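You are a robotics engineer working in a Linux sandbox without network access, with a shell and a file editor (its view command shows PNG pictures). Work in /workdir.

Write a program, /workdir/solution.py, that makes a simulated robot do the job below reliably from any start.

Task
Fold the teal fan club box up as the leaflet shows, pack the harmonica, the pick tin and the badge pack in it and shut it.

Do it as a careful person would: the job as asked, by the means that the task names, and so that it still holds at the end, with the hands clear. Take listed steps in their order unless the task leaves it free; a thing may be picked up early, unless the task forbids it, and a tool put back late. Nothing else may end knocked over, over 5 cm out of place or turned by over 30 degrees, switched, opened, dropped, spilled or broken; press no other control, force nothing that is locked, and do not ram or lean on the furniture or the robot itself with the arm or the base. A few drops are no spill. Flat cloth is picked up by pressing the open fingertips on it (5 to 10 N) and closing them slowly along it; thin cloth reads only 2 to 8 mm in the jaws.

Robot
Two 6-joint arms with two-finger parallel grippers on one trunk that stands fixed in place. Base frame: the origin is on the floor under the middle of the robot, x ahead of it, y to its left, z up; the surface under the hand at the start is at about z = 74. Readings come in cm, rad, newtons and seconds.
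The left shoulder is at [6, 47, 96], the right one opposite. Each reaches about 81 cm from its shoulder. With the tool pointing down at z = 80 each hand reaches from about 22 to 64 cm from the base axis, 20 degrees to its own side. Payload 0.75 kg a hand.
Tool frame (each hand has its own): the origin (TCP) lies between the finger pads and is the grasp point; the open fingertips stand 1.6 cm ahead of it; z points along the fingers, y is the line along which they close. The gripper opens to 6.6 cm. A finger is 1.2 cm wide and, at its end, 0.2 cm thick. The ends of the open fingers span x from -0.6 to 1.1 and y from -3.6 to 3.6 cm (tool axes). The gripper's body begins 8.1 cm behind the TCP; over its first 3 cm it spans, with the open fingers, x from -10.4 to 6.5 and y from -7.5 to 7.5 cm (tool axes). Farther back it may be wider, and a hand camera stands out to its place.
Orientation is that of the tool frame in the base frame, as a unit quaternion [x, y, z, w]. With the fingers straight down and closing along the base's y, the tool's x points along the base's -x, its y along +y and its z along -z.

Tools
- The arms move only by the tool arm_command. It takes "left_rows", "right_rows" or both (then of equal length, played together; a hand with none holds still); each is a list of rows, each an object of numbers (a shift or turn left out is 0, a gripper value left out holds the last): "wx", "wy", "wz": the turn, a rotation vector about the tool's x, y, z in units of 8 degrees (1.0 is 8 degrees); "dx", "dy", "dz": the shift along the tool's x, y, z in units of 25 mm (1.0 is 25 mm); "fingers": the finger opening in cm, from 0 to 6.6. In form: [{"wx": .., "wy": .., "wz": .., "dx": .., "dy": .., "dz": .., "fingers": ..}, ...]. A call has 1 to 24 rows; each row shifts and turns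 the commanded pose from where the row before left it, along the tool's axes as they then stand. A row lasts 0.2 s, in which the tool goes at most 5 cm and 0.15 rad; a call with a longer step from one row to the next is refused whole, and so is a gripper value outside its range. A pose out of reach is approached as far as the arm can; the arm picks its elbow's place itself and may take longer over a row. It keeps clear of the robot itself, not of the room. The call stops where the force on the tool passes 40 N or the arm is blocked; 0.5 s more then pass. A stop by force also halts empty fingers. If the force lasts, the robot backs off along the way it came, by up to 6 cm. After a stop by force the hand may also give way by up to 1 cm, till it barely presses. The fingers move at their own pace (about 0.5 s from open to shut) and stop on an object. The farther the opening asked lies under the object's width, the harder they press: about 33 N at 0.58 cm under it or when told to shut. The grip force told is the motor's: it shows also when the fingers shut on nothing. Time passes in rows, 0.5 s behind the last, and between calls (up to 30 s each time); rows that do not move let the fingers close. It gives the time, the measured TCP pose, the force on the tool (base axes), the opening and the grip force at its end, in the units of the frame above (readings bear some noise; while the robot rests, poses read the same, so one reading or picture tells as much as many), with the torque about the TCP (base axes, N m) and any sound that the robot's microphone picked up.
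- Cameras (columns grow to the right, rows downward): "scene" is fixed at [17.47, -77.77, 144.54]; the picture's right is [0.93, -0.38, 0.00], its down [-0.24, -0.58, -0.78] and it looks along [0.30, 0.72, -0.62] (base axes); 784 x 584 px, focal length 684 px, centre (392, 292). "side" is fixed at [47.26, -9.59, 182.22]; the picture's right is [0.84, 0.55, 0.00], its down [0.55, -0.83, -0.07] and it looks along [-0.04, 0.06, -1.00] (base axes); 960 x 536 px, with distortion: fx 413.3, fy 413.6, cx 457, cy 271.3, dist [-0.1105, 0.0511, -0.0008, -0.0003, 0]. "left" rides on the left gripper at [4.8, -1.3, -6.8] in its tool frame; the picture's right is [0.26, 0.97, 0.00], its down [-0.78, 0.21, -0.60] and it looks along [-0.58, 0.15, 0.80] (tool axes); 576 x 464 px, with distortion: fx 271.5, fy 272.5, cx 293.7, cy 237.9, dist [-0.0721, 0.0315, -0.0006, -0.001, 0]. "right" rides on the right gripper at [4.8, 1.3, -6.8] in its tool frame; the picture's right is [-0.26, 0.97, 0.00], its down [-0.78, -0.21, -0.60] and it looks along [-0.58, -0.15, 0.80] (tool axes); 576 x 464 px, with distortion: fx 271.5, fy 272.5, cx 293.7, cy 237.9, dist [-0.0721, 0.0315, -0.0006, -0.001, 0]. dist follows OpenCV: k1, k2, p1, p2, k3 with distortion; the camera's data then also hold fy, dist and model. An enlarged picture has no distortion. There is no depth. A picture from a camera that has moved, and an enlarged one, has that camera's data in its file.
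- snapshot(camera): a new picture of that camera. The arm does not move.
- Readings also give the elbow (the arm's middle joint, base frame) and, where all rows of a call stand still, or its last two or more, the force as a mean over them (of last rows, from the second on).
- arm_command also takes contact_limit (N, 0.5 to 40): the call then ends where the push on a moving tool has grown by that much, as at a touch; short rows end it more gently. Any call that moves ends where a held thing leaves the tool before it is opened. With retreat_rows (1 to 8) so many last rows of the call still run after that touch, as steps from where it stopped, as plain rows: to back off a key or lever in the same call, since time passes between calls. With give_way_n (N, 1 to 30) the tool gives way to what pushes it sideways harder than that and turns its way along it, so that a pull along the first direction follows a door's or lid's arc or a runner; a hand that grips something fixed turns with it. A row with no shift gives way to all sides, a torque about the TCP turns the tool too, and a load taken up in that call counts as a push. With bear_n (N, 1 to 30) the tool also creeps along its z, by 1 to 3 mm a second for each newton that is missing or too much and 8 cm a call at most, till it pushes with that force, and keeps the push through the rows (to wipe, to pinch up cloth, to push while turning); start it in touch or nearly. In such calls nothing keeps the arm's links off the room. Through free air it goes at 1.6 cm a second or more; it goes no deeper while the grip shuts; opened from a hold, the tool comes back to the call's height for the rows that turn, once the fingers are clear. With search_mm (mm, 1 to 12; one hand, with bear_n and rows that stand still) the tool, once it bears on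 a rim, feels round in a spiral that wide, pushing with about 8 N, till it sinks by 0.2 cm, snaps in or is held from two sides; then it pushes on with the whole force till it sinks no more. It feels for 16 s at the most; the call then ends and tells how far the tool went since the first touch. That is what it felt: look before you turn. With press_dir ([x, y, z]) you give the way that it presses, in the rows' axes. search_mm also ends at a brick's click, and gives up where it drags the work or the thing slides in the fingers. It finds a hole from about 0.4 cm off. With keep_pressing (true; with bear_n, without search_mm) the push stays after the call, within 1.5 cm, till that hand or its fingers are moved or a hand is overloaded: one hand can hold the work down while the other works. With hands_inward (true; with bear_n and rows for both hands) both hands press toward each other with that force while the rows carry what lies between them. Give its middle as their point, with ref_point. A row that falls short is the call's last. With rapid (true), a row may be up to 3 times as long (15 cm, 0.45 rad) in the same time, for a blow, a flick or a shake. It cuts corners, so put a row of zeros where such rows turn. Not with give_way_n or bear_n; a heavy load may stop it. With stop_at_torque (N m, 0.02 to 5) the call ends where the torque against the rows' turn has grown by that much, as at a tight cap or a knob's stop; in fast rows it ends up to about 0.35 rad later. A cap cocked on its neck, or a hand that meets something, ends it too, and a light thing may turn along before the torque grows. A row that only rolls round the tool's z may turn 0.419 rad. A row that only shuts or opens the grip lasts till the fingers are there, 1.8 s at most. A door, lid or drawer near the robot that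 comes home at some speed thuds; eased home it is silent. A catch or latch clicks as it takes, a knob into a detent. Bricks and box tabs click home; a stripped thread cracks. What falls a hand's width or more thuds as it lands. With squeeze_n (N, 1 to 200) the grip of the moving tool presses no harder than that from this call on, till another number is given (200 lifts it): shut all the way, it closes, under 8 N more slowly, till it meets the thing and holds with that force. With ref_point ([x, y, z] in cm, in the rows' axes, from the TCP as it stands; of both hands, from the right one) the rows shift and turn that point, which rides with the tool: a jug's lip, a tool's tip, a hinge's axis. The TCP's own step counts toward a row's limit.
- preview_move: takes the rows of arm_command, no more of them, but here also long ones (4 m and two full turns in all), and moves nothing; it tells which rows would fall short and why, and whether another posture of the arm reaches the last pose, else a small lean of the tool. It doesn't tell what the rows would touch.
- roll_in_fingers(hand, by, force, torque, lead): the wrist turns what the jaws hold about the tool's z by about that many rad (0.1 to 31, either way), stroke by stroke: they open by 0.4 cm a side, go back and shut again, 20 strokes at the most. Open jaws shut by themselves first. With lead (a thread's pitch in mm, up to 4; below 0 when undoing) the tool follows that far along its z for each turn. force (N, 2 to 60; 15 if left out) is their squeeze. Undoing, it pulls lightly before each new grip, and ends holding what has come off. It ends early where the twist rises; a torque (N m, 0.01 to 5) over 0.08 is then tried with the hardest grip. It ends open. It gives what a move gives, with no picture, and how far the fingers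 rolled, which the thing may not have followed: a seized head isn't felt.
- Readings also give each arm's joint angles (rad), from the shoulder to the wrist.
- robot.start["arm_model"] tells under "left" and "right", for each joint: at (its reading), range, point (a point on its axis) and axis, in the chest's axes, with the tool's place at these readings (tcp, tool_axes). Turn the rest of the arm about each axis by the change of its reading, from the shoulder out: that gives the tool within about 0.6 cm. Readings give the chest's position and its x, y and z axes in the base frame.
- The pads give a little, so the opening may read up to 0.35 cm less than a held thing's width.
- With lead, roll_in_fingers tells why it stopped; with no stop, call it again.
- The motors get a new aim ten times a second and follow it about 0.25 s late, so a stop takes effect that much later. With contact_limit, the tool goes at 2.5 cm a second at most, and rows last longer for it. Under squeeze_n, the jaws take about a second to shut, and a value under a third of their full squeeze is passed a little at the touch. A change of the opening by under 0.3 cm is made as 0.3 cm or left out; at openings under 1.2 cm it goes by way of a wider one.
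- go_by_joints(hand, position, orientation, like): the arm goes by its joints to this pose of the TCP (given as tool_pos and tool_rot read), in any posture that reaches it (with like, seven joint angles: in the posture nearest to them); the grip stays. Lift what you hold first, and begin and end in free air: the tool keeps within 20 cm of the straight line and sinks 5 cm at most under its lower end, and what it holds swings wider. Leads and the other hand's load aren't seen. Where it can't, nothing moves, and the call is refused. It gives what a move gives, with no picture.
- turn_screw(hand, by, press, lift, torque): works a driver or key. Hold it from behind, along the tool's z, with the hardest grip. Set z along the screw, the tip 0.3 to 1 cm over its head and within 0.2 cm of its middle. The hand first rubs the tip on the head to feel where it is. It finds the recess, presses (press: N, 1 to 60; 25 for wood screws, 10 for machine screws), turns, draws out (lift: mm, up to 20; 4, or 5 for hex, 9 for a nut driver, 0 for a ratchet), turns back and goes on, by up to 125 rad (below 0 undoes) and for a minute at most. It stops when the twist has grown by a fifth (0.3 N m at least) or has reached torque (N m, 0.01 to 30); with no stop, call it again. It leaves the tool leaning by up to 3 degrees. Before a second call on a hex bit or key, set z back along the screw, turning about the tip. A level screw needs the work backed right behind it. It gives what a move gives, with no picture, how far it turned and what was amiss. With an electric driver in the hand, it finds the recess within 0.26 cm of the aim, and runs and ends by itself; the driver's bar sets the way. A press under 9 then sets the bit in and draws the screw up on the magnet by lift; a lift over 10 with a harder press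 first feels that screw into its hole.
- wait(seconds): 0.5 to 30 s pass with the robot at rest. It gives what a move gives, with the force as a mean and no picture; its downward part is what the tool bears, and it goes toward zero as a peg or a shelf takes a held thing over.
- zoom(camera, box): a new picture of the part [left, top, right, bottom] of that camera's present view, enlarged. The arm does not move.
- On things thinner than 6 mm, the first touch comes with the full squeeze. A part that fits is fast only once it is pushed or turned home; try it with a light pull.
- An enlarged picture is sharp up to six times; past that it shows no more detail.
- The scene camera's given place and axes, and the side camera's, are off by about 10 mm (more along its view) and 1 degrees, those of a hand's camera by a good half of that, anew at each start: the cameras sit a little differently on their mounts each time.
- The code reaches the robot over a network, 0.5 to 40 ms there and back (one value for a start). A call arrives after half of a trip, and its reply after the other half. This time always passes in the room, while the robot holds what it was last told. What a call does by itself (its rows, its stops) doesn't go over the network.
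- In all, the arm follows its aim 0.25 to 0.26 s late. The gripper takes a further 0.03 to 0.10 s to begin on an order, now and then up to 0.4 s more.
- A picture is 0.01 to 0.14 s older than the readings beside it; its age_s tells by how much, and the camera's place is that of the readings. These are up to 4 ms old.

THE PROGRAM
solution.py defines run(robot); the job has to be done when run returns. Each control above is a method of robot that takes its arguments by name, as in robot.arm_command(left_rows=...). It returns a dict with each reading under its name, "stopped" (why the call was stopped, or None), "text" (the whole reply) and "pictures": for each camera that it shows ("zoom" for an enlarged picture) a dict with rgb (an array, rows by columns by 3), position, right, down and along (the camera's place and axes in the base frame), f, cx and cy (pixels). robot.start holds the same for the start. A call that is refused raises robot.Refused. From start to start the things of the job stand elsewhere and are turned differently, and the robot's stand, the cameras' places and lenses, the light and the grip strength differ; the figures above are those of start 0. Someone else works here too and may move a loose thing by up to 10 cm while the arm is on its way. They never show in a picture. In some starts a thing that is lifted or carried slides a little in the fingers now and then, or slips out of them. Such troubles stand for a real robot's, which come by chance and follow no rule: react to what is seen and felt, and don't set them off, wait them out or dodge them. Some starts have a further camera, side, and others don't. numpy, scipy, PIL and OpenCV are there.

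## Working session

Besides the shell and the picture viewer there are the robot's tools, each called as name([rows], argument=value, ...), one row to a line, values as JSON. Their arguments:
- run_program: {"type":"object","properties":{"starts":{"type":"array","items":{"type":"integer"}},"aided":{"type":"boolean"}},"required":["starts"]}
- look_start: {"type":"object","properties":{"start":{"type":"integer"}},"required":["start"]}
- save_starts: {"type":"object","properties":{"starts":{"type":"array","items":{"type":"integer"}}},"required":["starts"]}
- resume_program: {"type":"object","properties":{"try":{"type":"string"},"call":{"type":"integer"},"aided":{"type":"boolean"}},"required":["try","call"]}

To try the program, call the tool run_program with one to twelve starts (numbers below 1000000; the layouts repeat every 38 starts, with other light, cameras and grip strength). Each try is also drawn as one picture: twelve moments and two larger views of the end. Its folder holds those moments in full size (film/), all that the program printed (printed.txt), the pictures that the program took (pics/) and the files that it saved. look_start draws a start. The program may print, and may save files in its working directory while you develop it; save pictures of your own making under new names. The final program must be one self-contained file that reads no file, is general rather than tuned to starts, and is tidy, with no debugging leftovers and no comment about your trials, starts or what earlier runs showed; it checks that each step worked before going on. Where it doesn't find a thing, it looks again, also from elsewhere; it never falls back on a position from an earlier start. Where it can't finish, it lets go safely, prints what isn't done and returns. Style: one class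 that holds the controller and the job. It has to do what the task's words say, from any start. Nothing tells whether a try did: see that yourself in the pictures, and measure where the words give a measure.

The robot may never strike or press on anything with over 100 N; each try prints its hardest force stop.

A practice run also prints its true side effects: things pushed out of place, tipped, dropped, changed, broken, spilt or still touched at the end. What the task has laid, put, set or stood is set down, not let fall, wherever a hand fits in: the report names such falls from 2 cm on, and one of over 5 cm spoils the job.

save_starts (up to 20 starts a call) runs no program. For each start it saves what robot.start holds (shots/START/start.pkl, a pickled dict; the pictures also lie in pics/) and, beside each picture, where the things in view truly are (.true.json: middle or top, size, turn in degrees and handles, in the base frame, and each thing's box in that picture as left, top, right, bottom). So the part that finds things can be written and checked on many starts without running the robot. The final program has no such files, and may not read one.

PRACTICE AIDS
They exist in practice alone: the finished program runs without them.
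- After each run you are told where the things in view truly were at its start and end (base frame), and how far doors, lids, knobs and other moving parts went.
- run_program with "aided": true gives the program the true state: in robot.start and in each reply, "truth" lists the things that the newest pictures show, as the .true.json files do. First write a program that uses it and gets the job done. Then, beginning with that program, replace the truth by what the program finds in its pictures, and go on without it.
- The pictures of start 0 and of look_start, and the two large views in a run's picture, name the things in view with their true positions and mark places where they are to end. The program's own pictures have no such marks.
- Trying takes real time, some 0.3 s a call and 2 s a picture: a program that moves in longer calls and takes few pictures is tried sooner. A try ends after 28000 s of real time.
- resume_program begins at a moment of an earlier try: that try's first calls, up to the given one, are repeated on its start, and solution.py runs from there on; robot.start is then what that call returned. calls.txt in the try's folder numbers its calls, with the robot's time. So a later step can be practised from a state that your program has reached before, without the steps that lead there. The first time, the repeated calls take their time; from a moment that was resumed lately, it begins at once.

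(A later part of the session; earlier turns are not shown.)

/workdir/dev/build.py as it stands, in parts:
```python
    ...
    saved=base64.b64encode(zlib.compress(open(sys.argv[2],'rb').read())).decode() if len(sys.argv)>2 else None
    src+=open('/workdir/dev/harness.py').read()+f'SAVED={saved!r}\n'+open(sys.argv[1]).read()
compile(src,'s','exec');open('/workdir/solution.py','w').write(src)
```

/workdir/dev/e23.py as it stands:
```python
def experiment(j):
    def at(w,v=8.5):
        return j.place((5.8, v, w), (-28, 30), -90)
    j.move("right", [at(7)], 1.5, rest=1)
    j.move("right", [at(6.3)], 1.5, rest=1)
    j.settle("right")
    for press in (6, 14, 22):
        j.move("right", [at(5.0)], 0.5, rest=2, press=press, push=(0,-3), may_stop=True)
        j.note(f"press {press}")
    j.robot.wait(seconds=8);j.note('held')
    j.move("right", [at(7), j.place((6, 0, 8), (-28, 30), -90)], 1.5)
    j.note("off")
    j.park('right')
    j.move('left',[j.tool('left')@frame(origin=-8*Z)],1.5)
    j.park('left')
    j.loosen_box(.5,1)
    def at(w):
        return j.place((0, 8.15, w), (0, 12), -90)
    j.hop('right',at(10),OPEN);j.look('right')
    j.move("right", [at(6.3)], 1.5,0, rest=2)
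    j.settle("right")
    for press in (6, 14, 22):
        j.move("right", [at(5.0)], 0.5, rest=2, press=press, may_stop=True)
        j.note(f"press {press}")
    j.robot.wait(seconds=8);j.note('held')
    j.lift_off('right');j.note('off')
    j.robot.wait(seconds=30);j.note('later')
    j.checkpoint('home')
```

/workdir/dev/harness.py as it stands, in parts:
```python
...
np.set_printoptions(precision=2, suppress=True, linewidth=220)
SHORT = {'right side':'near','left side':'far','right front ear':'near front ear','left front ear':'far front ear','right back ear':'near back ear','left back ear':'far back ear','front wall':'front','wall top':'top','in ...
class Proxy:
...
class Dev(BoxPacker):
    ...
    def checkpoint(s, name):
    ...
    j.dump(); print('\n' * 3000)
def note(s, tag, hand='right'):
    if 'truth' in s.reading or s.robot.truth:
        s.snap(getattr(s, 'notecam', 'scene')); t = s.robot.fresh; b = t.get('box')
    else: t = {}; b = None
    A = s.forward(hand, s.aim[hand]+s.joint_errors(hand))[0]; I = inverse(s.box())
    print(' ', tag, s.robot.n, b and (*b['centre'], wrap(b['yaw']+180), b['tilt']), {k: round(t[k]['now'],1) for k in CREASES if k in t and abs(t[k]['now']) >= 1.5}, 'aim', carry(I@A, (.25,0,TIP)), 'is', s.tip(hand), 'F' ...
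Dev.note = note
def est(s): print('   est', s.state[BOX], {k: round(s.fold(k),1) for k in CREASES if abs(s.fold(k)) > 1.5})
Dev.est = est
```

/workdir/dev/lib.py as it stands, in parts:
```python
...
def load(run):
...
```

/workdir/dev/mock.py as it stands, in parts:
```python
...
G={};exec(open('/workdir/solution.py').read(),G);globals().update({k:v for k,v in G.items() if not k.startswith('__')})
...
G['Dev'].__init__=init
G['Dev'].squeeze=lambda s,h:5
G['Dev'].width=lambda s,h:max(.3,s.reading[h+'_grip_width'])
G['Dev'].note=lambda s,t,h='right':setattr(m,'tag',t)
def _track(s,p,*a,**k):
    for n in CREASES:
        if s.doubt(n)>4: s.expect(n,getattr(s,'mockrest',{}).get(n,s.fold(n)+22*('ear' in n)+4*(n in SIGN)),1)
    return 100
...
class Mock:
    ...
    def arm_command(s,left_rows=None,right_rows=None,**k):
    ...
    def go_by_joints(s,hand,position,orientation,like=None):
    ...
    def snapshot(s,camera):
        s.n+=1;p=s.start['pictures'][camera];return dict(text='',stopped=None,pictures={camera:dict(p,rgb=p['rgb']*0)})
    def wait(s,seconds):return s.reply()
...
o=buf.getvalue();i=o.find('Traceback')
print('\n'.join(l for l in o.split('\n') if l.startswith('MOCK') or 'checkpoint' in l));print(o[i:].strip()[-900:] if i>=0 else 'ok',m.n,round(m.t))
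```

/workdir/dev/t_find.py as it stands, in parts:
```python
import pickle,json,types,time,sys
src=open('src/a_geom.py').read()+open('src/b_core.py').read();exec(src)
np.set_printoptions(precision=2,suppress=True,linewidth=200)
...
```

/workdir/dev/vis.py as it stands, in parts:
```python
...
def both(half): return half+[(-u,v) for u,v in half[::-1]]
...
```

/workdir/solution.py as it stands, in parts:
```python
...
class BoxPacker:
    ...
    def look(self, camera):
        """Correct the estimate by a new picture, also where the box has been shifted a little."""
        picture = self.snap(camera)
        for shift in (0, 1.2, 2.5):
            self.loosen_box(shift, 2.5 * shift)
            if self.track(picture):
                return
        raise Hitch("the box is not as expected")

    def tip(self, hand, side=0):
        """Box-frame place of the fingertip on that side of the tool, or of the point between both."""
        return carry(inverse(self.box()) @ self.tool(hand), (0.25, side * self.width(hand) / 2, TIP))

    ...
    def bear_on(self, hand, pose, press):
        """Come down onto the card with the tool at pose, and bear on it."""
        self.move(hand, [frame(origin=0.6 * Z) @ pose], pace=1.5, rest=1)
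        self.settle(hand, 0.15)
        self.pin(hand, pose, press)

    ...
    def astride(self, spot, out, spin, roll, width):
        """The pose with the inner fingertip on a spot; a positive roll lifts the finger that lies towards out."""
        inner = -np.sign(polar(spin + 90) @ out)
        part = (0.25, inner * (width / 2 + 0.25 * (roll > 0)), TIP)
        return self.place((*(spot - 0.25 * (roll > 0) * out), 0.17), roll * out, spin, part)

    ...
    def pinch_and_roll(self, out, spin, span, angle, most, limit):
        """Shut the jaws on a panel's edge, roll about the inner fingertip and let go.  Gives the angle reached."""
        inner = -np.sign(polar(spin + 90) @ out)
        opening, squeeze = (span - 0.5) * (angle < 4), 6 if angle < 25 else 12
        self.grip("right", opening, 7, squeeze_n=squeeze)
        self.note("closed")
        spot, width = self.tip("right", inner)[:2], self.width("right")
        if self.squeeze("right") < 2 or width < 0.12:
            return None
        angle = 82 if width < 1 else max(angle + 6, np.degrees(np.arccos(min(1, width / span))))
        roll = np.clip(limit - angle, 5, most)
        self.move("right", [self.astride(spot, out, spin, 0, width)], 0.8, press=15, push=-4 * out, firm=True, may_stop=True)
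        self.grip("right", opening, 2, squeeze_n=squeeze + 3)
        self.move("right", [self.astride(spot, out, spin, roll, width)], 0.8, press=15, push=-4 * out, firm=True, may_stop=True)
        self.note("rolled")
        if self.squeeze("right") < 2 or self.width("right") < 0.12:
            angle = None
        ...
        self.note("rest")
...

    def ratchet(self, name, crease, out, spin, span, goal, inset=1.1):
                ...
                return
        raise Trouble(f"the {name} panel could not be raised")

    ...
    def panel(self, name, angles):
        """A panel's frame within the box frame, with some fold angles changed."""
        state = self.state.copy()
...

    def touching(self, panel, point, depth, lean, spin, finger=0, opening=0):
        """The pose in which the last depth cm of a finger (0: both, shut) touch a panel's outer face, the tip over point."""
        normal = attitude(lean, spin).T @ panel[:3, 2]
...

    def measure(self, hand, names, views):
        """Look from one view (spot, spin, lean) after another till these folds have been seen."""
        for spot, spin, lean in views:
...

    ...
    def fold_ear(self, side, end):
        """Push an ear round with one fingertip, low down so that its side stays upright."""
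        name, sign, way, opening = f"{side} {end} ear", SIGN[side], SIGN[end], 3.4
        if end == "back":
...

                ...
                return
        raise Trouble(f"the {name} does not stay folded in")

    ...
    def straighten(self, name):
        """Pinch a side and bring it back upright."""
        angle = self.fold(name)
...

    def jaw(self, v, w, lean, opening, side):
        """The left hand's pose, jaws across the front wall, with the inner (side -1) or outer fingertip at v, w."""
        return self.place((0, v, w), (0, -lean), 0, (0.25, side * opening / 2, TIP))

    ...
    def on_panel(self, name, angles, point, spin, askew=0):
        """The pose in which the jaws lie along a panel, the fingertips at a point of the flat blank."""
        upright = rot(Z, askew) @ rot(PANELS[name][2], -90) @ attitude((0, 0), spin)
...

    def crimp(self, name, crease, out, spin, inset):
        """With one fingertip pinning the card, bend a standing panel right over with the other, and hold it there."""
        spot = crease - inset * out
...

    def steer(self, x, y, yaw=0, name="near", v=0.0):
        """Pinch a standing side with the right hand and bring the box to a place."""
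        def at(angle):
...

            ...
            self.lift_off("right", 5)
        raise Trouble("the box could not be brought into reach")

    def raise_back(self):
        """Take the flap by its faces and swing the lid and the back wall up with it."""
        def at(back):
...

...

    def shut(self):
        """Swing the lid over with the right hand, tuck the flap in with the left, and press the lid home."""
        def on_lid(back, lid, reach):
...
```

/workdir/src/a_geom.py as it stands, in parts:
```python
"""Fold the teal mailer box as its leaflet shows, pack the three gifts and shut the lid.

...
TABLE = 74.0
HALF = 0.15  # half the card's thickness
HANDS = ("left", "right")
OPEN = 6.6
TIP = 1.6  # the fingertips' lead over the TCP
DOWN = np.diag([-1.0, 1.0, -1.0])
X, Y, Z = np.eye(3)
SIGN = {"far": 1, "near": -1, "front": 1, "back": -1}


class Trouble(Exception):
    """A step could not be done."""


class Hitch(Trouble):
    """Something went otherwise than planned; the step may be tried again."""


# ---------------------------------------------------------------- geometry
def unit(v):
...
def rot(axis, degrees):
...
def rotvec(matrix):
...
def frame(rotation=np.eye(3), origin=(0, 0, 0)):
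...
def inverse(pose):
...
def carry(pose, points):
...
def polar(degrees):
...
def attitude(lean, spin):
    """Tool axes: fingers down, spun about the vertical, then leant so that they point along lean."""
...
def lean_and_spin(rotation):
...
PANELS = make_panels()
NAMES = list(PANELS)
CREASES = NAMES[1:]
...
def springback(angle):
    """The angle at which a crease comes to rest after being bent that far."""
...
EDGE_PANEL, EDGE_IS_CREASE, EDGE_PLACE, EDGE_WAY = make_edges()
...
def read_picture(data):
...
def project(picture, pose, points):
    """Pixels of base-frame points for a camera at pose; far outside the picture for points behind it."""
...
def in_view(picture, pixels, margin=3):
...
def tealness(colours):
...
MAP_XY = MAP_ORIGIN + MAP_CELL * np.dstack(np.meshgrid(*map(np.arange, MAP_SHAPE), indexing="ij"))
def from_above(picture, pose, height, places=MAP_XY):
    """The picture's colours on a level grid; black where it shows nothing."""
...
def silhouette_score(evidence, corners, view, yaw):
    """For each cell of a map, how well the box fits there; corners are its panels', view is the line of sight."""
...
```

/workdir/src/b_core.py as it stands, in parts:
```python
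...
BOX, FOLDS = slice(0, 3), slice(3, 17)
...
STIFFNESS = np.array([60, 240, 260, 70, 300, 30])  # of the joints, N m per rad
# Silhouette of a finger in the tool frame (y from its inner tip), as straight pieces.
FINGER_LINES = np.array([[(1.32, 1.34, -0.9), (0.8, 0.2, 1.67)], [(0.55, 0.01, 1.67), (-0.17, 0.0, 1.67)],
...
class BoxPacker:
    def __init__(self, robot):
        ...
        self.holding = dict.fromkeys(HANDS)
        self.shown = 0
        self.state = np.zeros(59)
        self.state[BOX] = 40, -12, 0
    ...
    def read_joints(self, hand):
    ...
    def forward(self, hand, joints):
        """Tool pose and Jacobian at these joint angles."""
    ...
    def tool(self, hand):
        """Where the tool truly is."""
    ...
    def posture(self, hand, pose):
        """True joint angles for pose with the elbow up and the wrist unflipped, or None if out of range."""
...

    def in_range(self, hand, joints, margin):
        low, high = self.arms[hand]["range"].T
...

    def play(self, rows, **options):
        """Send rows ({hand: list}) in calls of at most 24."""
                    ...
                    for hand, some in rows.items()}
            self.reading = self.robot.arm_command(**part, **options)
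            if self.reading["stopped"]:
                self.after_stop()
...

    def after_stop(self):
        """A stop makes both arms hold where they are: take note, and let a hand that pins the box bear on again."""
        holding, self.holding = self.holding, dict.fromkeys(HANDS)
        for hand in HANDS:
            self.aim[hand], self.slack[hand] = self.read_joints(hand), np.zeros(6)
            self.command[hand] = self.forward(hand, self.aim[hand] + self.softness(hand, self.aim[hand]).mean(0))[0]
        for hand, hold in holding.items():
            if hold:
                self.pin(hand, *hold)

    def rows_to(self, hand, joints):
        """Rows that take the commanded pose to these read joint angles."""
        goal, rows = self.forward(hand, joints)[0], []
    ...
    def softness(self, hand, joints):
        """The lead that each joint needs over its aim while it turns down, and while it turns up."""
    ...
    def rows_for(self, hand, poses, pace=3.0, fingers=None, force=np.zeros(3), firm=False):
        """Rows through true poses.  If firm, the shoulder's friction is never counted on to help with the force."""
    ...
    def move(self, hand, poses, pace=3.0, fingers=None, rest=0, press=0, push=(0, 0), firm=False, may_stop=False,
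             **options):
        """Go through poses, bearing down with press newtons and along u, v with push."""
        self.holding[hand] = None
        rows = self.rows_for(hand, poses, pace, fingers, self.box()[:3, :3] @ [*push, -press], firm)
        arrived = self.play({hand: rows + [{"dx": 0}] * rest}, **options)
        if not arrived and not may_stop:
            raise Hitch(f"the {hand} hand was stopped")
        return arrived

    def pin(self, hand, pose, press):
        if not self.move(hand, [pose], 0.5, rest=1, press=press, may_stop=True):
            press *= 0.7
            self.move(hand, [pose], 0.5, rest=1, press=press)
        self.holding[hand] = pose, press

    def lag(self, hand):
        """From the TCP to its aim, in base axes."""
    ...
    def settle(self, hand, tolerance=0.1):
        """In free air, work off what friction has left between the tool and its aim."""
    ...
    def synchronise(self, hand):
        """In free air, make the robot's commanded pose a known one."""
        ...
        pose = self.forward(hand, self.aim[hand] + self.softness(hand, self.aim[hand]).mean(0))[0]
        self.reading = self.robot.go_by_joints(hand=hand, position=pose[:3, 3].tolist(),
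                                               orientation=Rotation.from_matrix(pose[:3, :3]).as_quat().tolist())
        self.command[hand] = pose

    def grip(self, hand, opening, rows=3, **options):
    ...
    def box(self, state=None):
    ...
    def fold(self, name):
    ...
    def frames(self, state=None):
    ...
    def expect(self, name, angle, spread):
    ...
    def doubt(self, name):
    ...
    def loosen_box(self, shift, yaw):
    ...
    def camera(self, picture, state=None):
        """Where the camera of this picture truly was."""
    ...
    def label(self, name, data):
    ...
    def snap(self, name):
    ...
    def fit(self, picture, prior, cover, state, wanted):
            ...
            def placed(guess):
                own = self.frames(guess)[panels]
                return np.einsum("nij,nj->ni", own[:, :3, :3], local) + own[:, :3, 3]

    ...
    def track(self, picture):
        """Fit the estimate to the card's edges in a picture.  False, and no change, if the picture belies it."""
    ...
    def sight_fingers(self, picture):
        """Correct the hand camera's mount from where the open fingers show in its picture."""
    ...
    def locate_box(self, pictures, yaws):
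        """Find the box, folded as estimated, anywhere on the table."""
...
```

```bash
cd /workdir; cp -r src src_v2; python3 - <<'E'
import re
a=open('src/a_geom.py').read()
a=a.replace('''SIGN = {"far": 1, "near": -1, "front": 1, "back": -1}
''','''SIGN = {"far": 1, "near": -1, "front": 1, "back": -1}
SIDES = ("near", "far")
STAND = 20.0, 84.0  # the robot's stand lies nearer than this x and lower than this z
BODY = np.array([(-10.4, 0, -8.1), (-10.4, 0, -13), (6.5, 0, -5.8), (0, -7.5, -8.1), (0, 7.5, -8.1)])
# Size of each gift; its place in the box (u, v, yaw); and its tilt as it is set down there, which
# keeps the fingers off the walls and the wrist within reach.
GIFTS = {"harmonica": ((10.2, 2.7, 1.9), (-0.5, -5.0, 180), 32),
         "pick tin": ((6.2, 4.6, 1.9), (-2.9, 1.8, 90), 5),
         "badge pack": ((8.5, 5.0, 2.0), (3.3, 1.7, 90), -10)}
BOARD = 0.9  # thickness of the board that the gifts lie on
''')
a+='''

def chroma(colours):
    """Log ratios of red to green and of green to blue."""
    return -np.diff(np.log(colours + 4), axis=-1)


def wood_colour(picture):
    colours = picture["smooth"]
    return np.median(colours[(tealness(colours) < -0.04) & (colours[..., 0] > 70)], 0)


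def gift_evidence(name, colours, wood):
    """1 for a gift's colours, -1 for others, 0 for what may hide them: the fingers, deep shade and glare."""
    red, yellow = np.moveaxis(chroma(colours) - chroma(wood), -1, 0)
    light = colours.max(-1) / wood.max()
    if name == "pick tin":
        own = (red > 0.32) & (yellow < -0.1)
    elif name == "badge pack":
        own = (yellow > 0.2) & (abs(red) < 0.3)
    else:
        own = (yellow < -0.2) & (abs(red + 0.22) < 0.13) & (light > 0.5) | (abs(red - 0.35) < 0.17) & (abs(yellow + 0.1) < 0.15)
    unsure = (light < 0.3) | (colours[..., 1] > 1.35 * wood[1]) & (name == "badge pack")
    return np.where(own & (light > 0.2), 1.0, unsure - 1.0)


def gift_corners(name, place):
    """The corners, lower four first, of a gift that lies at place (x, y, z of its underside, yaw)."""
    corners = [(a / 2, b / 2, c) for c in (0, 1) for a, b in ((-1, -1), (1, -1), (1, 1), (-1, 1))]
    return carry(frame(rot(Z, place[3]), place[:3]), np.multiply(corners, GIFTS[name][0]))


def covered(evidence, pixels):
    """The evidence within the convex hull of these pixels."""
    mask = np.zeros(evidence.shape, "u1")
    cv2.fillConvexPoly(mask, cv2.convexHull(np.round(16 * np.clip(pixels, -2000, 2000)).astype("i4")), 1, shift=4)
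    return evidence[mask > 0]
'''
open('src/a_geom.py','w').write(a)

b=open('src/b_core.py').read()
b=b.replace('''        self.shown = 0
''','''        self.wood = {name: wood_colour(read_picture(data)) for name, data in robot.start["pictures"].items()}
        self.gifts = {}  # where each was last seen
        self.fetched_at = None  # the left hand's pose as it took the gift that it carries
        self.ground = 0.0  # height of a fingertip that bears on the card
        self.clicks = 0
        self.shown = 0
''')
b=b.replace('''            self.reading = self.robot.arm_command(**part, **options)
            if self.reading["stopped"]:''','''            self.hear(self.robot.arm_command(**part, **options))
            if self.reading["stopped"]:''')
b=b.replace('''    def play(self, rows, **options):''','''    def hear(self, reading):
        self.reading = reading
        self.clicks += sum(line.count("click") for line in reading["text"].splitlines() if line.startswith("heard"))

    def dwell(self, seconds=8):
        """A crease takes its set while it is held."""
        self.hear(self.robot.wait(seconds=seconds))

    def play(self, rows, **options):''')
old=b[b.index('    def after_stop(self):'):b.index('    def rows_to(')]
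b=b.replace(old,'''    def after_stop(self):
        """A stop makes both arms hold where they are: take note, and let a hand that pins the box bear on again."""
        holding, self.holding, why = self.holding, dict.fromkeys(HANDS), self.reading["stopped"]
        for hand in HANDS:
            self.aim[hand], self.slack[hand] = self.read_joints(hand), np.zeros(6)
            self.command[hand] = self.forward(hand, self.aim[hand] + self.softness(hand, self.aim[hand]).mean(0))[0]
        for hand, hold in holding.items():
            if hold:
                self.pin(hand, *hold)
        self.reading["stopped"] = why

''')
old=b[b.index('        self.holding[hand] = None\n        rows = self.rows_for'):b.index('    def pin(')]
b=b.replace(old,'''        self.holding[hand] = None
        for _ in range(5):
            rows = self.rows_for(hand, poses, pace, fingers, self.box()[:3, :3] @ [*push, -press], firm)
            if self.play({hand: rows + [{"dx": 0}] * rest}, **options):
                return True
            if "left the tool" not in self.reading["stopped"] or self.fetched_at is not None:
                break
            gaps = [np.linalg.norm((pose - self.tool(hand))[:3] * (10, 10, 10, 1)) for pose in poses]
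            poses = poses[int(np.argmin(gaps)):]
        if not may_stop:
            raise Hitch(f"the {hand} hand was stopped")
        return False

''')
b=b.replace('''        self.reading = self.robot.go_by_joints(hand=hand, position=pose[:3, 3].tolist(),
                                               orientation=Rotation.from_matrix(pose[:3, :3]).as_quat().tolist())
''','''        self.hear(self.robot.go_by_joints(hand=hand, position=pose[:3, 3].tolist(),
                                          orientation=Rotation.from_matrix(pose[:3, :3]).as_quat().tolist()))
''')
b=b.replace('''    def in_range(self''','''    def reaches(self, hand, pose):
        return (carry(pose, BODY)[:, ::2] > STAND).any(1).all() and self.posture(hand, pose) is not None

    def in_range(self''')
open('src/b_core.py','w').write(b)
E
cat > src/c_job.py <<'E'

    # ------------------------------------------------------------ looking

    def look(self, camera):
        """Correct the estimate by a new picture, also where the box has been shifted a little."""
        picture = self.snap(camera)
        for shift in (0, 1.2, 2.5):
            self.loosen_box(shift, 2.5 * shift)
            if self.track(picture):
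                return picture
        raise Hitch("the box is not as expected")

    def tip(self, hand, side=0):
        """Box-frame place of the fingertip on that side of the tool, or of the point between both."""
        return carry(inverse(self.box()) @ self.tool(hand), (0.25, side * self.width(hand) / 2, TIP))

    def clear_height(self, start, end):
        """The height at which a TCP passes over the card from one place to another."""
        own = self.frames()[EDGE_PANEL]
        card = np.einsum("nij,nj->ni", own[:, :3, :3], EDGE_PLACE) + own[:, :3, 3]
        gaps = np.linalg.norm(card[:, None, :2] - np.linspace(start, end, 12)[:, :2], axis=2).min(1)
        return np.max(card[gaps < 7, 2] + 2.2, initial=TABLE + 9) + TIP

    def hop(self, hand, pose, fingers=None):
        """Go to a pose by way of a height that is clear of the box."""
        way = [self.tool(hand), pose.copy()]
        height = self.clear_height(way[0][:3, 3], pose[:3, 3])
        if np.linalg.norm(way[0][:2, 3] - pose[:2, 3]) < 1 and abs(rotvec(way[0][:3, :3] @ pose[:3, :3].T)).max() < 0.1:
            way = []
        for point in way:
            point[2, 3] = max(point[2, 3], height)
        self.move(hand, way + [pose], fingers=fingers, rest=1)

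    def park(self, hand):
        sign = 1 if hand == "left" else -1
        home, high = frame(attitude((0, 0), -20 * sign), (30, 32 * sign, 100)), self.tool(hand)
        if np.linalg.norm(high[:3, 3] - home[:3, 3]) > 3:
            high[2, 3] = max(high[2, 3], TABLE + 16, self.clear_height(high[:3, 3], home[:3, 3]))
            self.move(hand, [high, home])

    def inspect(self, hand, spot, spin, lean=(0, 0), height=11):
        self.hop(hand, self.place((*spot, height), lean, spin), OPEN)
        return self.look(hand)

    def measure(self, hand, names, views):
        """Look from one view (spot, spin, lean) after another till these folds have been seen."""
        for view in views:
            self.inspect(hand, *view)
            if max(map(self.doubt, names)) < 4:
                return True
        return False

    def study(self, hand, views):
        """Learn an arm's errors by seeing the box from several postures."""
        x, y = self.state[:2]
        for ahead, aside, z, lean, spin in views:
            pose = frame(attitude(lean, spin), (np.clip(x + ahead, 30, 42), y + aside, z))
            if self.reaches(hand, pose):
                self.move(hand, [pose], fingers=OPEN, rest=2)
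                self.look(hand)
        self.sight_fingers(self.snap(hand))

    def find_blank(self):
        pictures = [self.label(name, self.robot.start["pictures"][name]) for name in self.fixed_cameras + list(HANDS)]
        self.locate_box(pictures, np.arange(-84, 85, 3))
        for picture in pictures:
            self.track(picture)
        for hand in HANDS:
            self.synchronise(hand)

    def study_right(self):
        self.park("left")
        self.study("right", [(-6, -6, 88, (0, 0), 0), (-6, 4, 86, (15, 15), -60), (-4, -12, 84, (25, -10), 40),
                             (-8, -2, 84, (-10, 20), 110), (-4, -14, 88, (0, 0), 170), (-8, 6, 83, (0, 30), 60)])

    def study_left(self):
        self.bring(40, -21)
        self.park("right")
        self.study("left", [(-8, 22, 90, (5, -10), -50), (-4, 20, 87, (25, -20), 20), (-8, 18, 86, (0, -35), -100),
                            (-8, 20, 88, (15, -15), -170), (-8, 16, 85, (30, -25), -50)])
        self.park("left")

    # ------------------------------------------------------------ holding and moving the box

    def bear_on(self, hand, pose, press):
        """Come down onto the card with the tool at pose, and bear on it."""
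        self.move(hand, [frame(origin=0.6 * Z) @ pose], pace=1.5, rest=1)
        self.settle(hand, 0.15)
        self.pin(hand, pose, press)

    def hold_down(self, hand, spot, lean, spin, press=18):
        """Pin the box to the table with the shut fingers."""
        if not self.holding[hand]:
            self.hop(hand, self.place((*spot, 6), lean, spin), 0)
            self.look(hand)
            self.bear_on(hand, self.place((*spot, 0.25), lean, spin), press)

    def lift_off(self, hand, height=8):
        pose = self.tool(hand)
        self.move(hand, [frame(origin=0.6 * Z) @ pose], pace=0.5)
        self.move(hand, [frame(origin=height * Z) @ pose])

    def draw_back(self, hand, length=8):
        self.move(hand, [self.tool(hand) @ frame(origin=-length * Z)], 1.5)

    def slide(self, goal):
        """Press the open right fingertips on the floor and slide the blank near a place."""
        for attempt in range(8):
            away = (carry(self.box(), (0, -4, 0)) - self.arms["right"]["points"][0])[:2] @ self.box()[:2, :2]
            lean = unit(away) * np.clip(2 * (np.linalg.norm(away) - 47), 0, 28)
            self.inspect("right", (0, -4), 90, lean, 7)
            start = self.state[BOX].copy()
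            self.note("slide")
            if (abs(goal - start) < np.multiply((1.5, 1.5, 8), 1 + attempt / 2)).all():
                return
            hold = self.place((0, -4, 0.15), lean, 90)
            self.bear_on("right", hold, 8)
            grasp, hold = inverse(self.box()) @ self.tool("right"), inverse(self.box()) @ hold
            shares = np.linspace(0, 1, 9)[1:, None] ** (1, 0.6 if goal[1] < start[1] else 1.6, 1.6)
            way = (goal - start)[:2] @ self.box()[:2, :2]
            self.move("right", [self.box(start + share * (goal - start)) @ hold for share in shares], 1.0,
                      press=12, push=6 * way / max(1, np.linalg.norm(way)), rest=1, may_stop=True)
            moved = self.tool("right") @ inverse(grasp)
            self.state[BOX] = *moved[:2, 3], np.degrees(np.arctan2(moved[1, 0], moved[0, 0]))
            self.note("slid")
            self.loosen_box(1.2, 5)
            self.lift_off("right", 4)
        raise Hitch("the blank could not be slid into reach")

    def panel(self, name, angles):
        """A panel's frame within the box frame, with some fold angles changed."""
        state = self.state.copy()
        for crease, angle in angles.items():
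            state[3 + CREASES.index(crease)] = angle
        return inverse(self.box()) @ self.frames(state)[NAMES.index(name)]

    def on_panel(self, name, angles, point, spin):
        """The pose in which the jaws lie along a panel, the fingertips at a point of the flat blank."""
        upright = rot(PANELS[name][2], -90) @ attitude((0, 0), spin)
        return self.box() @ self.panel(name, angles) @ frame(upright, (*point, 0)) @ frame(origin=(-0.25, 0, -TIP))

    def on_side(self, name, angle):
        return self.on_panel(name, {name: angle}, (SIGN[name] * 10.5, -0.5), -90)

    def pinch_side(self, name, squeeze):
        """From just above a standing side, take it between the right jaws.  Gives the pose in the box frame."""
        hold = self.on_side(name, max(75, self.fold(name)))
        self.move("right", [hold], 1.5, rest=1)
        self.settle("right")
        self.grip("right", 0, 6, squeeze_n=squeeze)
        return inverse(self.box()) @ hold

    def view_side(self, name):
        self.hop("right", frame(origin=6 * Z) @ self.on_side(name, max(75, self.fold(name))), OPEN)
        self.look("right")

    def steer(self, goal, name):
        """Pinch a standing side with the right hand and bring the box to a place."""
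        for attempt in range(6):
            self.view_side(name)
            start = self.state[BOX].copy()
            if (abs(goal - start) < np.multiply((0.8, 0.8, 2.5), 1 + attempt / 3)).all():
                return
            hold = self.pinch_side(name, 25)
            shares = np.linspace(0, 1, 9)[1:, None] ** (1, 0.6 if goal[1] < start[1] else 1.6, 1)
            self.move("right", [self.box(start + share * (goal - start)) @ hold for share in shares], 1.0, rest=2)
            self.settle("right", 0.2)
            self.note("steered")
            self.state[BOX] = goal
            self.loosen_box(0.8, 3)
            self.grip("right", 4)
            self.lift_off("right", 5)
        raise Hitch("the box could not be brought into reach")

    def bring(self, x, y):
        """Bring the box to a place where the hands can work on it, square to the robot."""
        goal = np.array([x, y, 0])
        if (abs(goal - self.state[BOX]) < (1.3, 1.3, 4)).all():
            return
        if self.holding["left"]:
            self.lift_off("left", 9)
        self.park("left")
        standing = [name for name in SIDES if self.fold(name) > 55]
        if standing:
            self.steer(goal, standing[0])
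        else:
            self.slide(goal)

    # ------------------------------------------------------------ folding with one hand

    def astride(self, spot, out, spin, roll, width):
        """The pose with the inner fingertip on a spot; a positive roll lifts the finger that lies towards out."""
        inner = -np.sign(polar(spin + 90) @ out)
        part = (0.25, inner * (width / 2 + 0.25 * (roll > 0)), TIP)
        return self.place((*(spot - 0.25 * (roll > 0) * out), self.ground - 0.004 * max(roll, 0)), roll * out, spin, part)

    def land_astride(self, spot, out, spin, tilt, opening, aside=0):
        """Set one right fingertip on the card and the other beyond the panel that is to be folded."""
        def above(height):
            return frame(origin=height * Z) @ self.astride(spot + aside * out, out, spin, tilt, opening)

        self.ground = 0.15
        self.hop("right", above(4 + 2 * aside), opening)
        self.look("right")
        if aside:
            self.move("right", [above(2.5)], 1.5)
        self.bear_on("right", self.astride(spot, out, spin, tilt, opening), 10)
        self.ground = np.clip(self.tip("right", -np.sign(polar(spin + 90) @ out))[2], -0.4, 0.5)

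    def pinch_and_roll(self, out, spin, span, angle, most, limit):
        """Shut the jaws on a panel's edge, roll about the inner fingertip and let go.  Gives the angle reached."""
        inner = -np.sign(polar(spin + 90) @ out)
        opening, squeeze = (span - 0.5) * (angle < 4), 6 if angle < 25 else 12
        bearing = dict(press=10, push=-4 * out, firm=True, may_stop=True)
        self.grip("right", opening, 7, squeeze_n=squeeze)
        self.note("closed")
        spot, width = self.tip("right", inner)[:2], self.width("right")
        if self.squeeze("right") < 2 or width < 0.12:
            return None
        angle = 82 if width < 1 else max(angle + 6, np.degrees(np.arccos(min(1, width / span))))
        roll = np.clip(limit - angle, 5, most)
        self.move("right", [self.astride(spot, out, spin, 0, width)], 0.8, **bearing)
        self.grip("right", opening, 2, squeeze_n=squeeze + 3)
        self.move("right", [self.astride(spot, out, spin, roll, width)], 0.8, **bearing)
        self.note("rolled")
        if self.squeeze("right") < 2 or self.width("right") < 0.12:
            angle = None
        spot, width = self.tip("right", inner)[:2] + 0.25 * out, self.width("right")
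        wide = min(OPEN, max(width + 1, span * polar(springback((angle or 0) + roll))[0] + 1.5))
        self.move("right", [self.astride(spot, out, spin, roll / 2, width)], 1.2, press=8, may_stop=True)
        self.move("right", [self.astride(spot, out, spin, max(0, roll / 2 - 4), wide), self.astride(spot, out, spin, 0, wide)],
                  1.2, wide, press=8, may_stop=True)
        return angle and angle + roll

    def let_go_and_see(self, name, angle, spread, crease, out, spin):
        self.loosen_box(1.2, 3)
        self.expect(name, angle, spread)
        self.lift_off("right")
        self.synchronise("right")
        self.measure("right", [name], [(crease - 4 * out, spin), (crease - 7 * out, spin, 15 * out), (crease, spin, -10 * out)])
        self.note("seen " + name)
        self.est()

    def ratchet(self, name, crease, out, spin, span, goal, inset, station):
        """With the right hand alone, work a panel up off the table till it rests at about goal degrees or more."""
        for tilt in (-2.2, -2.8, -1.7, -2.2, -3.4, -2.2, -1.2, -2.8, -2.2, -4):
            if self.doubt(name) < 4 and self.fold(name) > goal - 4:
                return
            if np.linalg.norm(self.state[:2] - station) > 4:
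                self.bring(*station)
            angle = self.fold(name)
            self.land_astride(crease - inset * out, out, spin, tilt * (angle < 4), min(OPEN, span + inset + 0.5))
            for most in (24, 48, 48, 48, 48)[int(angle >= 4):]:
                reached = self.pinch_and_roll(out, spin, span, angle, most, goal / 0.6 + 30)
                angle = springback(reached) if reached else angle
                if not reached or angle >= goal:
                    break
            self.grip("right", OPEN)
            self.let_go_and_see(name, angle, 14, crease, out, spin)
        raise Hitch(f"the {name} panel could not be raised")

    def crimp(self, name, crease, out, span):
        """With one fingertip pinning the card, bend a standing panel right over with the other, and hold it there."""
        spot = crease - 0.77 * span * out
        self.land_astride(spot, out, 90, 0, OPEN, 1)
        self.move("right", [self.astride(spot, out, 90, 25, OPEN)], 1.0, press=10, push=-3 * out, firm=True, may_stop=True)
        self.note("leant")
        for opening in np.linspace(5.6, 0.47 * span, 7):
            self.move("right", [self.astride(spot, out, 90, 25, opening)], 0.3, opening, 1, press=14, push=-4 * out,
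                      firm=True, may_stop=True, squeeze_n=22)
        self.note("crimped")
        self.dwell()
        for opening in (3.5, 5, OPEN):
            self.move("right", [self.astride(spot, out, 90, 25 * (OPEN - opening) / 3.1, opening)], 0.8, opening,
                      press=6, may_stop=True)
        self.let_go_and_see(name, 78, 7, crease, out, 90)

    def stand_up(self, name, crease, span, station):
        """Fold a side or a wing till it stays nearly upright."""
        out = np.sign(crease) * (1, 0)
        for good in (78, 78, 77, 76, 74):
            if self.doubt(name) < 4 and self.fold(name) > good:
                return
            self.bring(*station)
            self.ratchet(name, crease, out, 90, span, 56, 1.1, station)
            self.crimp(name, crease, out, span)
        raise Hitch(f"the {name} panel does not stay upright")

    def raise_side(self, name):
        self.stand_up(name, np.array([8.15 * SIGN[name], 0]), 5.0, (38 - 2 * SIGN[name], -21.5))

    def raise_wing(self, side):
        self.stand_up(side + " wing", np.array([7.82 * SIGN[side], -21.5]), 4.05, (40.5, -11))

    def crease_inner_wall(self):
        self.bring(40, -21)
        self.ratchet("inner", np.array([0.5, 14.32]), Y[:2], 0, 4.78, 31, 0.3, (40, -21))

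    def crease_flap(self):
        self.bring(40.5, -11)
        self.ratchet("flap", np.array([0, -29.8]), -Y[:2], 0, 4.15, 55, 1.1, (40.5, -11))

    def straighten(self, name):
        """Pinch a side and bring it back upright."""
        self.view_side(name)
        self.pinch_side(name, 15)
        self.move("right", [self.on_side(name, 99)], 0.8, rest=2)
        self.grip("right", 3)
        self.lift_off("right", 7)
        self.note("straight")
        self.loosen_box(0.4, 1.5)
        self.expect(name, 81, 4)

    # ------------------------------------------------------------ folding with both hands

    def touching(self, panel, point, depth, lean, spin, finger=0, opening=0):
        """The pose in which the last depth cm of a finger (0: both, shut) touch a panel's outer face, the tip over point."""
        normal = attitude(lean, spin).T @ panel[:3, 2]
        corners = np.array([(a * (0.5 + 0.37 * t), b, -t) for t in (0, depth) for a in (-1, 1)
                            for b in (np.multiply((0.1 * t, 0.2 + 0.44 * t), finger) if finger else
                                      np.multiply((-1, 1), 0.2 + 0.44 * t))])
        return self.place(carry(panel, (*point, -HALF - (corners @ normal).max())), lean, spin,
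                          (0.25, finger * opening / 2, TIP))

    def fold_ear(self, side, end):
        """Push an ear round with one fingertip, low down so that its side stays upright."""
        name, sign, way, opening = f"{side} {end} ear", SIGN[side], SIGN[end], 3.4
        if end == "back":
            hand, tries, rest = "right", (141, 146, 150), 60
            views = [((sign * 5, -5), -90, (0, 12)), ((sign * 2, -3), -90, (10 * sign, 12))]
        else:
            hand, tries, rest = "left", (143, 147, 151), 52
            views = [((sign * 5, 13), 20, (15, -28)), ((sign * 3, 15), 90, (15, -28))]

        def at(angle):
            stretch = np.interp(angle, (35, 85), (0, 1)) * (name == "far front ear")
            return self.touching(self.panel(name, {name: angle}), (sign * (9.0 + stretch), way * 12.7), 2.5,
                                 (15 * stretch, -34 * way), -90 * way + sign * way * np.clip(angle - 100, 0, 33), sign * way, opening)

        for last in tries:
            first = self.fold(name)
            aside = 1.8 * self.box()[:3, :3] @ (polar(first) * (sign, way) @ [X, Y])
            self.hop(hand, frame(origin=8 * Z + aside) @ at(first), opening)
            self.look(hand)
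            self.move(hand, [frame(origin=5 * Z + aside) @ at(first)], 1.5, rest=1)
            self.settle(hand, 0.2)
            self.move(hand, [frame(origin=aside) @ at(first)], 1.5, rest=1)
            self.move(hand, [at(angle) for angle in np.linspace(first, last, 13)], 1.0, rest=1)
            self.dwell()
            self.note("pushed", hand)
            self.move(hand, [at(angle) for angle in np.linspace(last, 45, 5)[1:]], 1.5)
            self.lift_off(hand, 7)
            self.loosen_box(0.3, 1.5)
            self.expect(name, 55, 20)
            self.expect(side, self.fold(side), 3)
            seen = self.measure(hand, [name], views)
            self.note("ear", hand)
            self.est()
            if seen and self.fold(name) > rest:
                return
        raise Hitch(f"the {name} does not stay folded in")

    def fold_ears(self, end):
        """One hand pins the box while the other folds both ears at one end."""
        if end == "back":
            self.bring(39, -20)
            self.hop("right", self.place((0, -10, 14), (0, 10), -90))
            self.hold_down("left", (0, 11.2), (12, -30), 0)
        else:
            self.bring(35.5, -20)
            self.hold_down("right", (0, -4), (0, 20), -90)
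        for side in SIDES:
            if self.doubt(f"{side} {end} ear") > 4 or self.fold(f"{side} {end} ear") < 70:
                self.fold_ear(side, end)
        self.lift_off("left" if end == "back" else "right", 9)
        self.park("left")

    def jaw(self, v, w, lean, opening, side):
        """The left hand's pose, jaws across the front wall, with the inner (side -1) or outer fingertip at v, w."""
        return self.place((0, v, w), (0, -lean), 0, (0.25, side * opening / 2, TIP))

    def raise_front(self):
        """Take the inner wall by its faces and lift the front wall with it, then push that upright from behind."""
        def on_arc(front):
            return (8.66, 0) + 5.66 * polar(front) + 2.8 * polar(54)

        self.bring(35.5, -20)
        self.hold_down("right", (0, -3), (0, 25), -90, 20)
        self.hop("left", self.jaw(*on_arc(0) + 8 * polar(54), 36, 0, 0), OPEN)
        self.look("left")
        self.move("left", [self.jaw(*on_arc(0), 36, 0, 0)], 1.2, 5.4, 1)
        self.grip("left", 0, 6, squeeze_n=14)
        self.note("pinched", "left")
        self.move("left", [self.jaw(*on_arc(front), 36, 0, 0) for front in range(10, 61, 10)], 0.8, rest=1)
        self.note("lifted", "left")
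        arc = [self.jaw(*(8.66, 0) + 4.0 * polar(angle), 36, OPEN, 1) for angle in range(15, 106, 10)]
        self.grip("left", 3, 1)
        self.move("left", [self.jaw(v, w, 36, OPEN, 1) for v, w in ((17.5, 4), (17, 1.4), (14.5, 0.8))], 1.2, OPEN)
        self.move("left", arc, 1.0, rest=1)
        self.note("up", "left")
        self.move("left", arc[:1:-1] + [self.jaw(*(8.66, 0) + 16 * polar(42), 36, OPEN, 1)], 1.5)
        self.lift_off("right", 4)
        self.expect("front", 45, 12)
        self.expect("inner", 32, 10)
        self.expect("top", 2, 2)
        for side in SIDES:
            self.expect(side, self.fold(side) - 4, 6)
            self.expect(side + " front ear", 82, 4)
        seen = self.measure("left", ["front", "inner"], [((-3, 19), 0, (15, -25)), ((3, 19), 90, (10, -25))])
        self.note("raised", "left")
        self.est()
        if not seen or self.fold("front") < 30:
            raise Hitch("the front wall does not stay up")

    def roll_inner_wall(self):
        """Roll the inner wall over the ears with one left fingertip, while the other stays behind the front wall."""
        def spot(front, top, inner):
            return carry(self.panel("inner", {"front": front, "top": top, "inner": inner}), (0, 18.2, -HALF))[1:]

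        def jaw(tip, lean, opening, aside=0):
            return self.place((-3.9, *tip), *lean_and_spin(rot(X, -lean) @ attitude((aside, 0), 0)), (0.25, -opening / 2, TIP))

        self.hold_down("right", (0, -5), (0, 25), -90)
        first = spot(*(self.fold(name) for name in ("front", "top", "inner")))
        self.hop("left", jaw(first + (3, 3), 42, 5.3), 5.3)
        self.look("left")
        self.est()
        self.move("left", [jaw(first + (1.5, 0), 42, 5.3)], 1.0, rest=1)
        self.settle("left", 0.15)
        for angles in ((60, 2, 35), (80, 3, 38), (87, 5, 46), (89, 10, 65), (90, 11, 85), (90, 11, 100), (90, 11, 116),
                       (90, 22, 120), (90, 35, 120), (90, 47, 121), (90, 56, 121)):
            tip = spot(*angles)
            span = (9.2, 1.4) - tip
            lean, opening = np.clip(np.degrees(np.arctan2(-span[1], span[0])), 0, 42), min(5.3, np.linalg.norm(span))
            self.move("left", [jaw(tip, lean, opening)], 0.6, opening, 2, 3 * (sum(angles) > 180), squeeze_n=200, may_stop=True)
            self.note(f"roll {angles}", "left", angles[1:] in ((5, 46), (11, 100), (35, 120)))
        self.move("left", [jaw((7.75, 1.5), 0, 1.2)], 0.6, 1.2, 2, may_stop=True)
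        self.move("left", [jaw((7.75, 1.5), 0, 1.2, 20)], 0.6, 1.2, 2, may_stop=True)
        self.note("pinched", "left")
        self.expect_front(52, 122, 2)
        self.loosen_box(0.2, 0.6)
        self.lift_off("right", 9)

    def expect_front(self, top, inner, spread):
        for name, angle in (("front", 89.5), ("top", top), ("inner", inner), ("near", 88.5), ("far", 88.5),
                            ("near front ear", 89.6), ("far front ear", 89.6)):
            self.expect(name, angle, spread)

    def press_ridge(self, u, v, lean, presses):
        """Bear down on the top of the front wall with the shut right fingers."""
        def at(w):
            return self.place((u, v, w), lean, -90)

        self.move("right", [at(7)], 1.5, 0, 1)
        self.move("right", [at(6.2)], 1.5, rest=1)
        self.settle("right")
        for press in presses:
            self.move("right", [at(5.05)], 0.5, rest=2, press=press, may_stop=True)
            self.note(f"press {press}")
            if self.tip("right")[2] < 4.6:
                break

    def lock_front(self):
        """Roll the inner wall in, hold it against the ears, and press its tabs into their slots."""
        self.bring(35, -10)
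        for side in SIDES:
            self.straighten(side)
        self.checkpoint("straight")
        self.roll_inner_wall()
        self.checkpoint("rolled")
        self.clicks = 0
        for v, squeeze in ((8.15, 6), (8.15, 10), (7.9, 14), (8.4, 10), (8.15, 20)):
            self.move("right", [self.place((6, 0, 8), (-28, 30), -90)], fingers=OPEN, rest=1)
            self.look("right")
            self.grip("left", 0, 4, squeeze_n=squeeze)
            self.press_ridge(5.8, v, (-28, 30), (3, 12, 19))
            self.draw_back("right", 2)
            if self.clicks:
                break
        self.move("right", [self.place((6, 0, 8), (-28, 30), -90)], 1.5)
        self.park("right")
        self.grip("left", 5)
        self.draw_back("left")
        self.park("left")
        self.note("locked")
        if not self.clicks:
            raise Hitch("the tabs did not click into their slots")
        self.expect_front(80, 99.5, 0.5)
        self.loosen_box(0.6, 1.5)

    def seat_front(self):
        self.inspect("right", (0, 4), -90, (0, 12), 10)
        self.press_ridge(0, 8.05, (0, 12), (3, 14, 22))
        self.dwell()
        self.lift_off("right")
        self.note("seated")
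        self.expect_front(92, 87.5, 0.5)
        self.loosen_box(0.4, 1)

    def raise_back(self):
        """Take the flap by its faces and swing the lid and the back wall up with it."""
        def at(back):
            flap = np.interp(back, (0, 50, 88), (first, 66, 30))
            return self.on_panel("flap", {"back": back, "lid": back / 11, "flap": flap}, (-2, -31.8), 0)

        self.bring(35, -10)
        self.park("right")
        self.hold_down("left", (0, 0), (5, -20), 0)
        first = self.fold("flap")
        self.hop("right", at(0) @ frame(origin=-5 * Z), 4.5)
        self.look("right")
        first = self.fold("flap")
        self.move("right", [at(0)], 1.5, rest=1)
        self.settle("right")
        self.grip("right", 0, 6, squeeze_n=14)
        self.move("right", [at(back) for back in np.linspace(0, 88, 13)[1:]], 1.2, rest=1)
        self.dwell()
        self.note("lifted")
        self.move("right", [at(back) for back in np.linspace(88, 50, 5)[1:]], 1.5, rest=1)
        self.grip("right", 5)
        self.draw_back("right", 6)
        self.expect("back", 33, 7)
        self.expect("lid", 15, 7)
        self.expect("flap", first - 3, 3)
        for side in SIDES:
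            self.expect(side + " back ear", self.fold(side + " back ear"), 3)
        self.lift_off("left", 10)
        self.park("right")
        seen = self.measure("left", ["back", "lid"], [((0, 2), 90, (0, -25), 12), ((-4, 2), 60, (10, -30), 14)])
        self.note("back", "left")
        self.est()
        if not seen or self.fold("back") + self.fold("lid") < 25:
            raise Hitch("the lid does not stay up")

    def shut(self):
        """Swing the lid over with the right hand, tuck the flap in with the left, and press the lid home."""
        def on_lid(back, lid, reach=9.0):
            lean = np.interp(back + lid, (50, 110, 160), (30, 20, 15))
            return self.touching(self.panel("lid", {"back": back, "lid": lid}), (0, -13.66 - reach), 1.8, (0, lean), -90)

        def tip(v, w):
            return self.place((0, v, w), (0, -42), 0)

        self.hop("left", tip(11, 10), OPEN)
        self.look("left")
        self.move("left", [tip(8.3, 8)], 1.5, 0)
        self.bear_on("left", tip(8.3, 5.3), 10)
        self.note("ridge", "left")
        back, lid = self.fold("back"), self.fold("lid")
        self.hop("right", frame(origin=-2.5 * self.box()[:3, 1]) @ on_lid(back, lid, 14.3), OPEN)
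        for pose in ((back, lid, 14.3), (max(back, 50), max(lid, 20), 14.3), (65, max(lid, 25), 14.3),
                     (80, max(lid, 28), 14), (88, max(lid, 31), 11), (90, max(lid, 40))):
            self.move("right", [on_lid(*pose)], 1.2, rest=1)
        self.note("lid 40")
        self.move("left", [tip(8.6, 6), tip(10.5, 5.6), tip(9.2, 3)], 1.0)
        self.move("right", [on_lid(90, lid) for lid in (47, 54, 62, 70)], 0.6, rest=1)
        self.note("lid 70")
        self.move("left", [tip(12, 4), tip(12, 7.5), tip(9, 7.5), tip(6.8, 7.2)], 0.8, rest=1)
        self.note("tucked", "left")
        self.move("right", [on_lid(90, 75), on_lid(90, 80)], 0.4, rest=1)
        self.note("lid 80")
        self.move("left", [tip(12, 7)], 1.0)
        self.move("right", [on_lid(90, 90)], 0.5, rest=1, press=6)
        self.dwell()
        self.lift_off("right", 8)
        self.lift_off("left", 6)
        self.note("shut")
        self.park("left")
        for name, angle, spread in (("back", 90, 2), ("lid", 89, 2), ("flap", 90, 0.5), ("near wing", 90, 0.5), ("far wing", 90, 0.5)):
            self.expect(name, angle, spread)
        self.loosen_box(1, 2)
        self.inspect("right", (0, -2), -90, (0, 10), 14)
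        self.est()
        if self.fold("lid") < 84:
            raise Hitch("the lid does not stay shut")

    # ------------------------------------------------------------ the gifts

    def spot_gift(self, name, picture, near=None):
        """Fit a gift to a picture of the left camera, anywhere on the table or within 3 cm of a place."""
        pose, wood = self.camera(picture), self.wood[picture["camera"]]
        if near is None:
            evidence = np.maximum(0, gift_evidence(name, from_above(picture, pose, TABLE + 2.2), wood))
            yaws, top = np.arange(0, 180, 10), gift_corners(name, np.zeros(4))[None, :4]
            scores = np.array([silhouette_score(evidence, top, Z, yaw) for yaw in yaws])
            best, row, column = np.unravel_index(scores.argmax(), scores.shape)
            near = *MAP_XY[row, column], TABLE + BOARD / 2, yaws[best]
        evidence = gift_evidence(name, picture["smooth"], wood)

        def shown(place):
            return covered(evidence, project(picture, pose, gift_corners(name, place)))

        place = np.array(near, float)
        sight = place[:3] - pose[:3, 3]
        steps = np.array([(1, 0, 0, 0), (0, 1, 0, 0), (*sight / sight[2], 0), (0, 0, 0, 12)])
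        for size in (1, 1, 1, 0.5, 0.5, 0.25, 0.25, 0.25, 0.12, 0.12, 0.06):
            for step in steps * size:
                choices = [choice for choice in (place, place + step, place - step) if -0.3 < choice[2] - TABLE < BOARD + 0.3]
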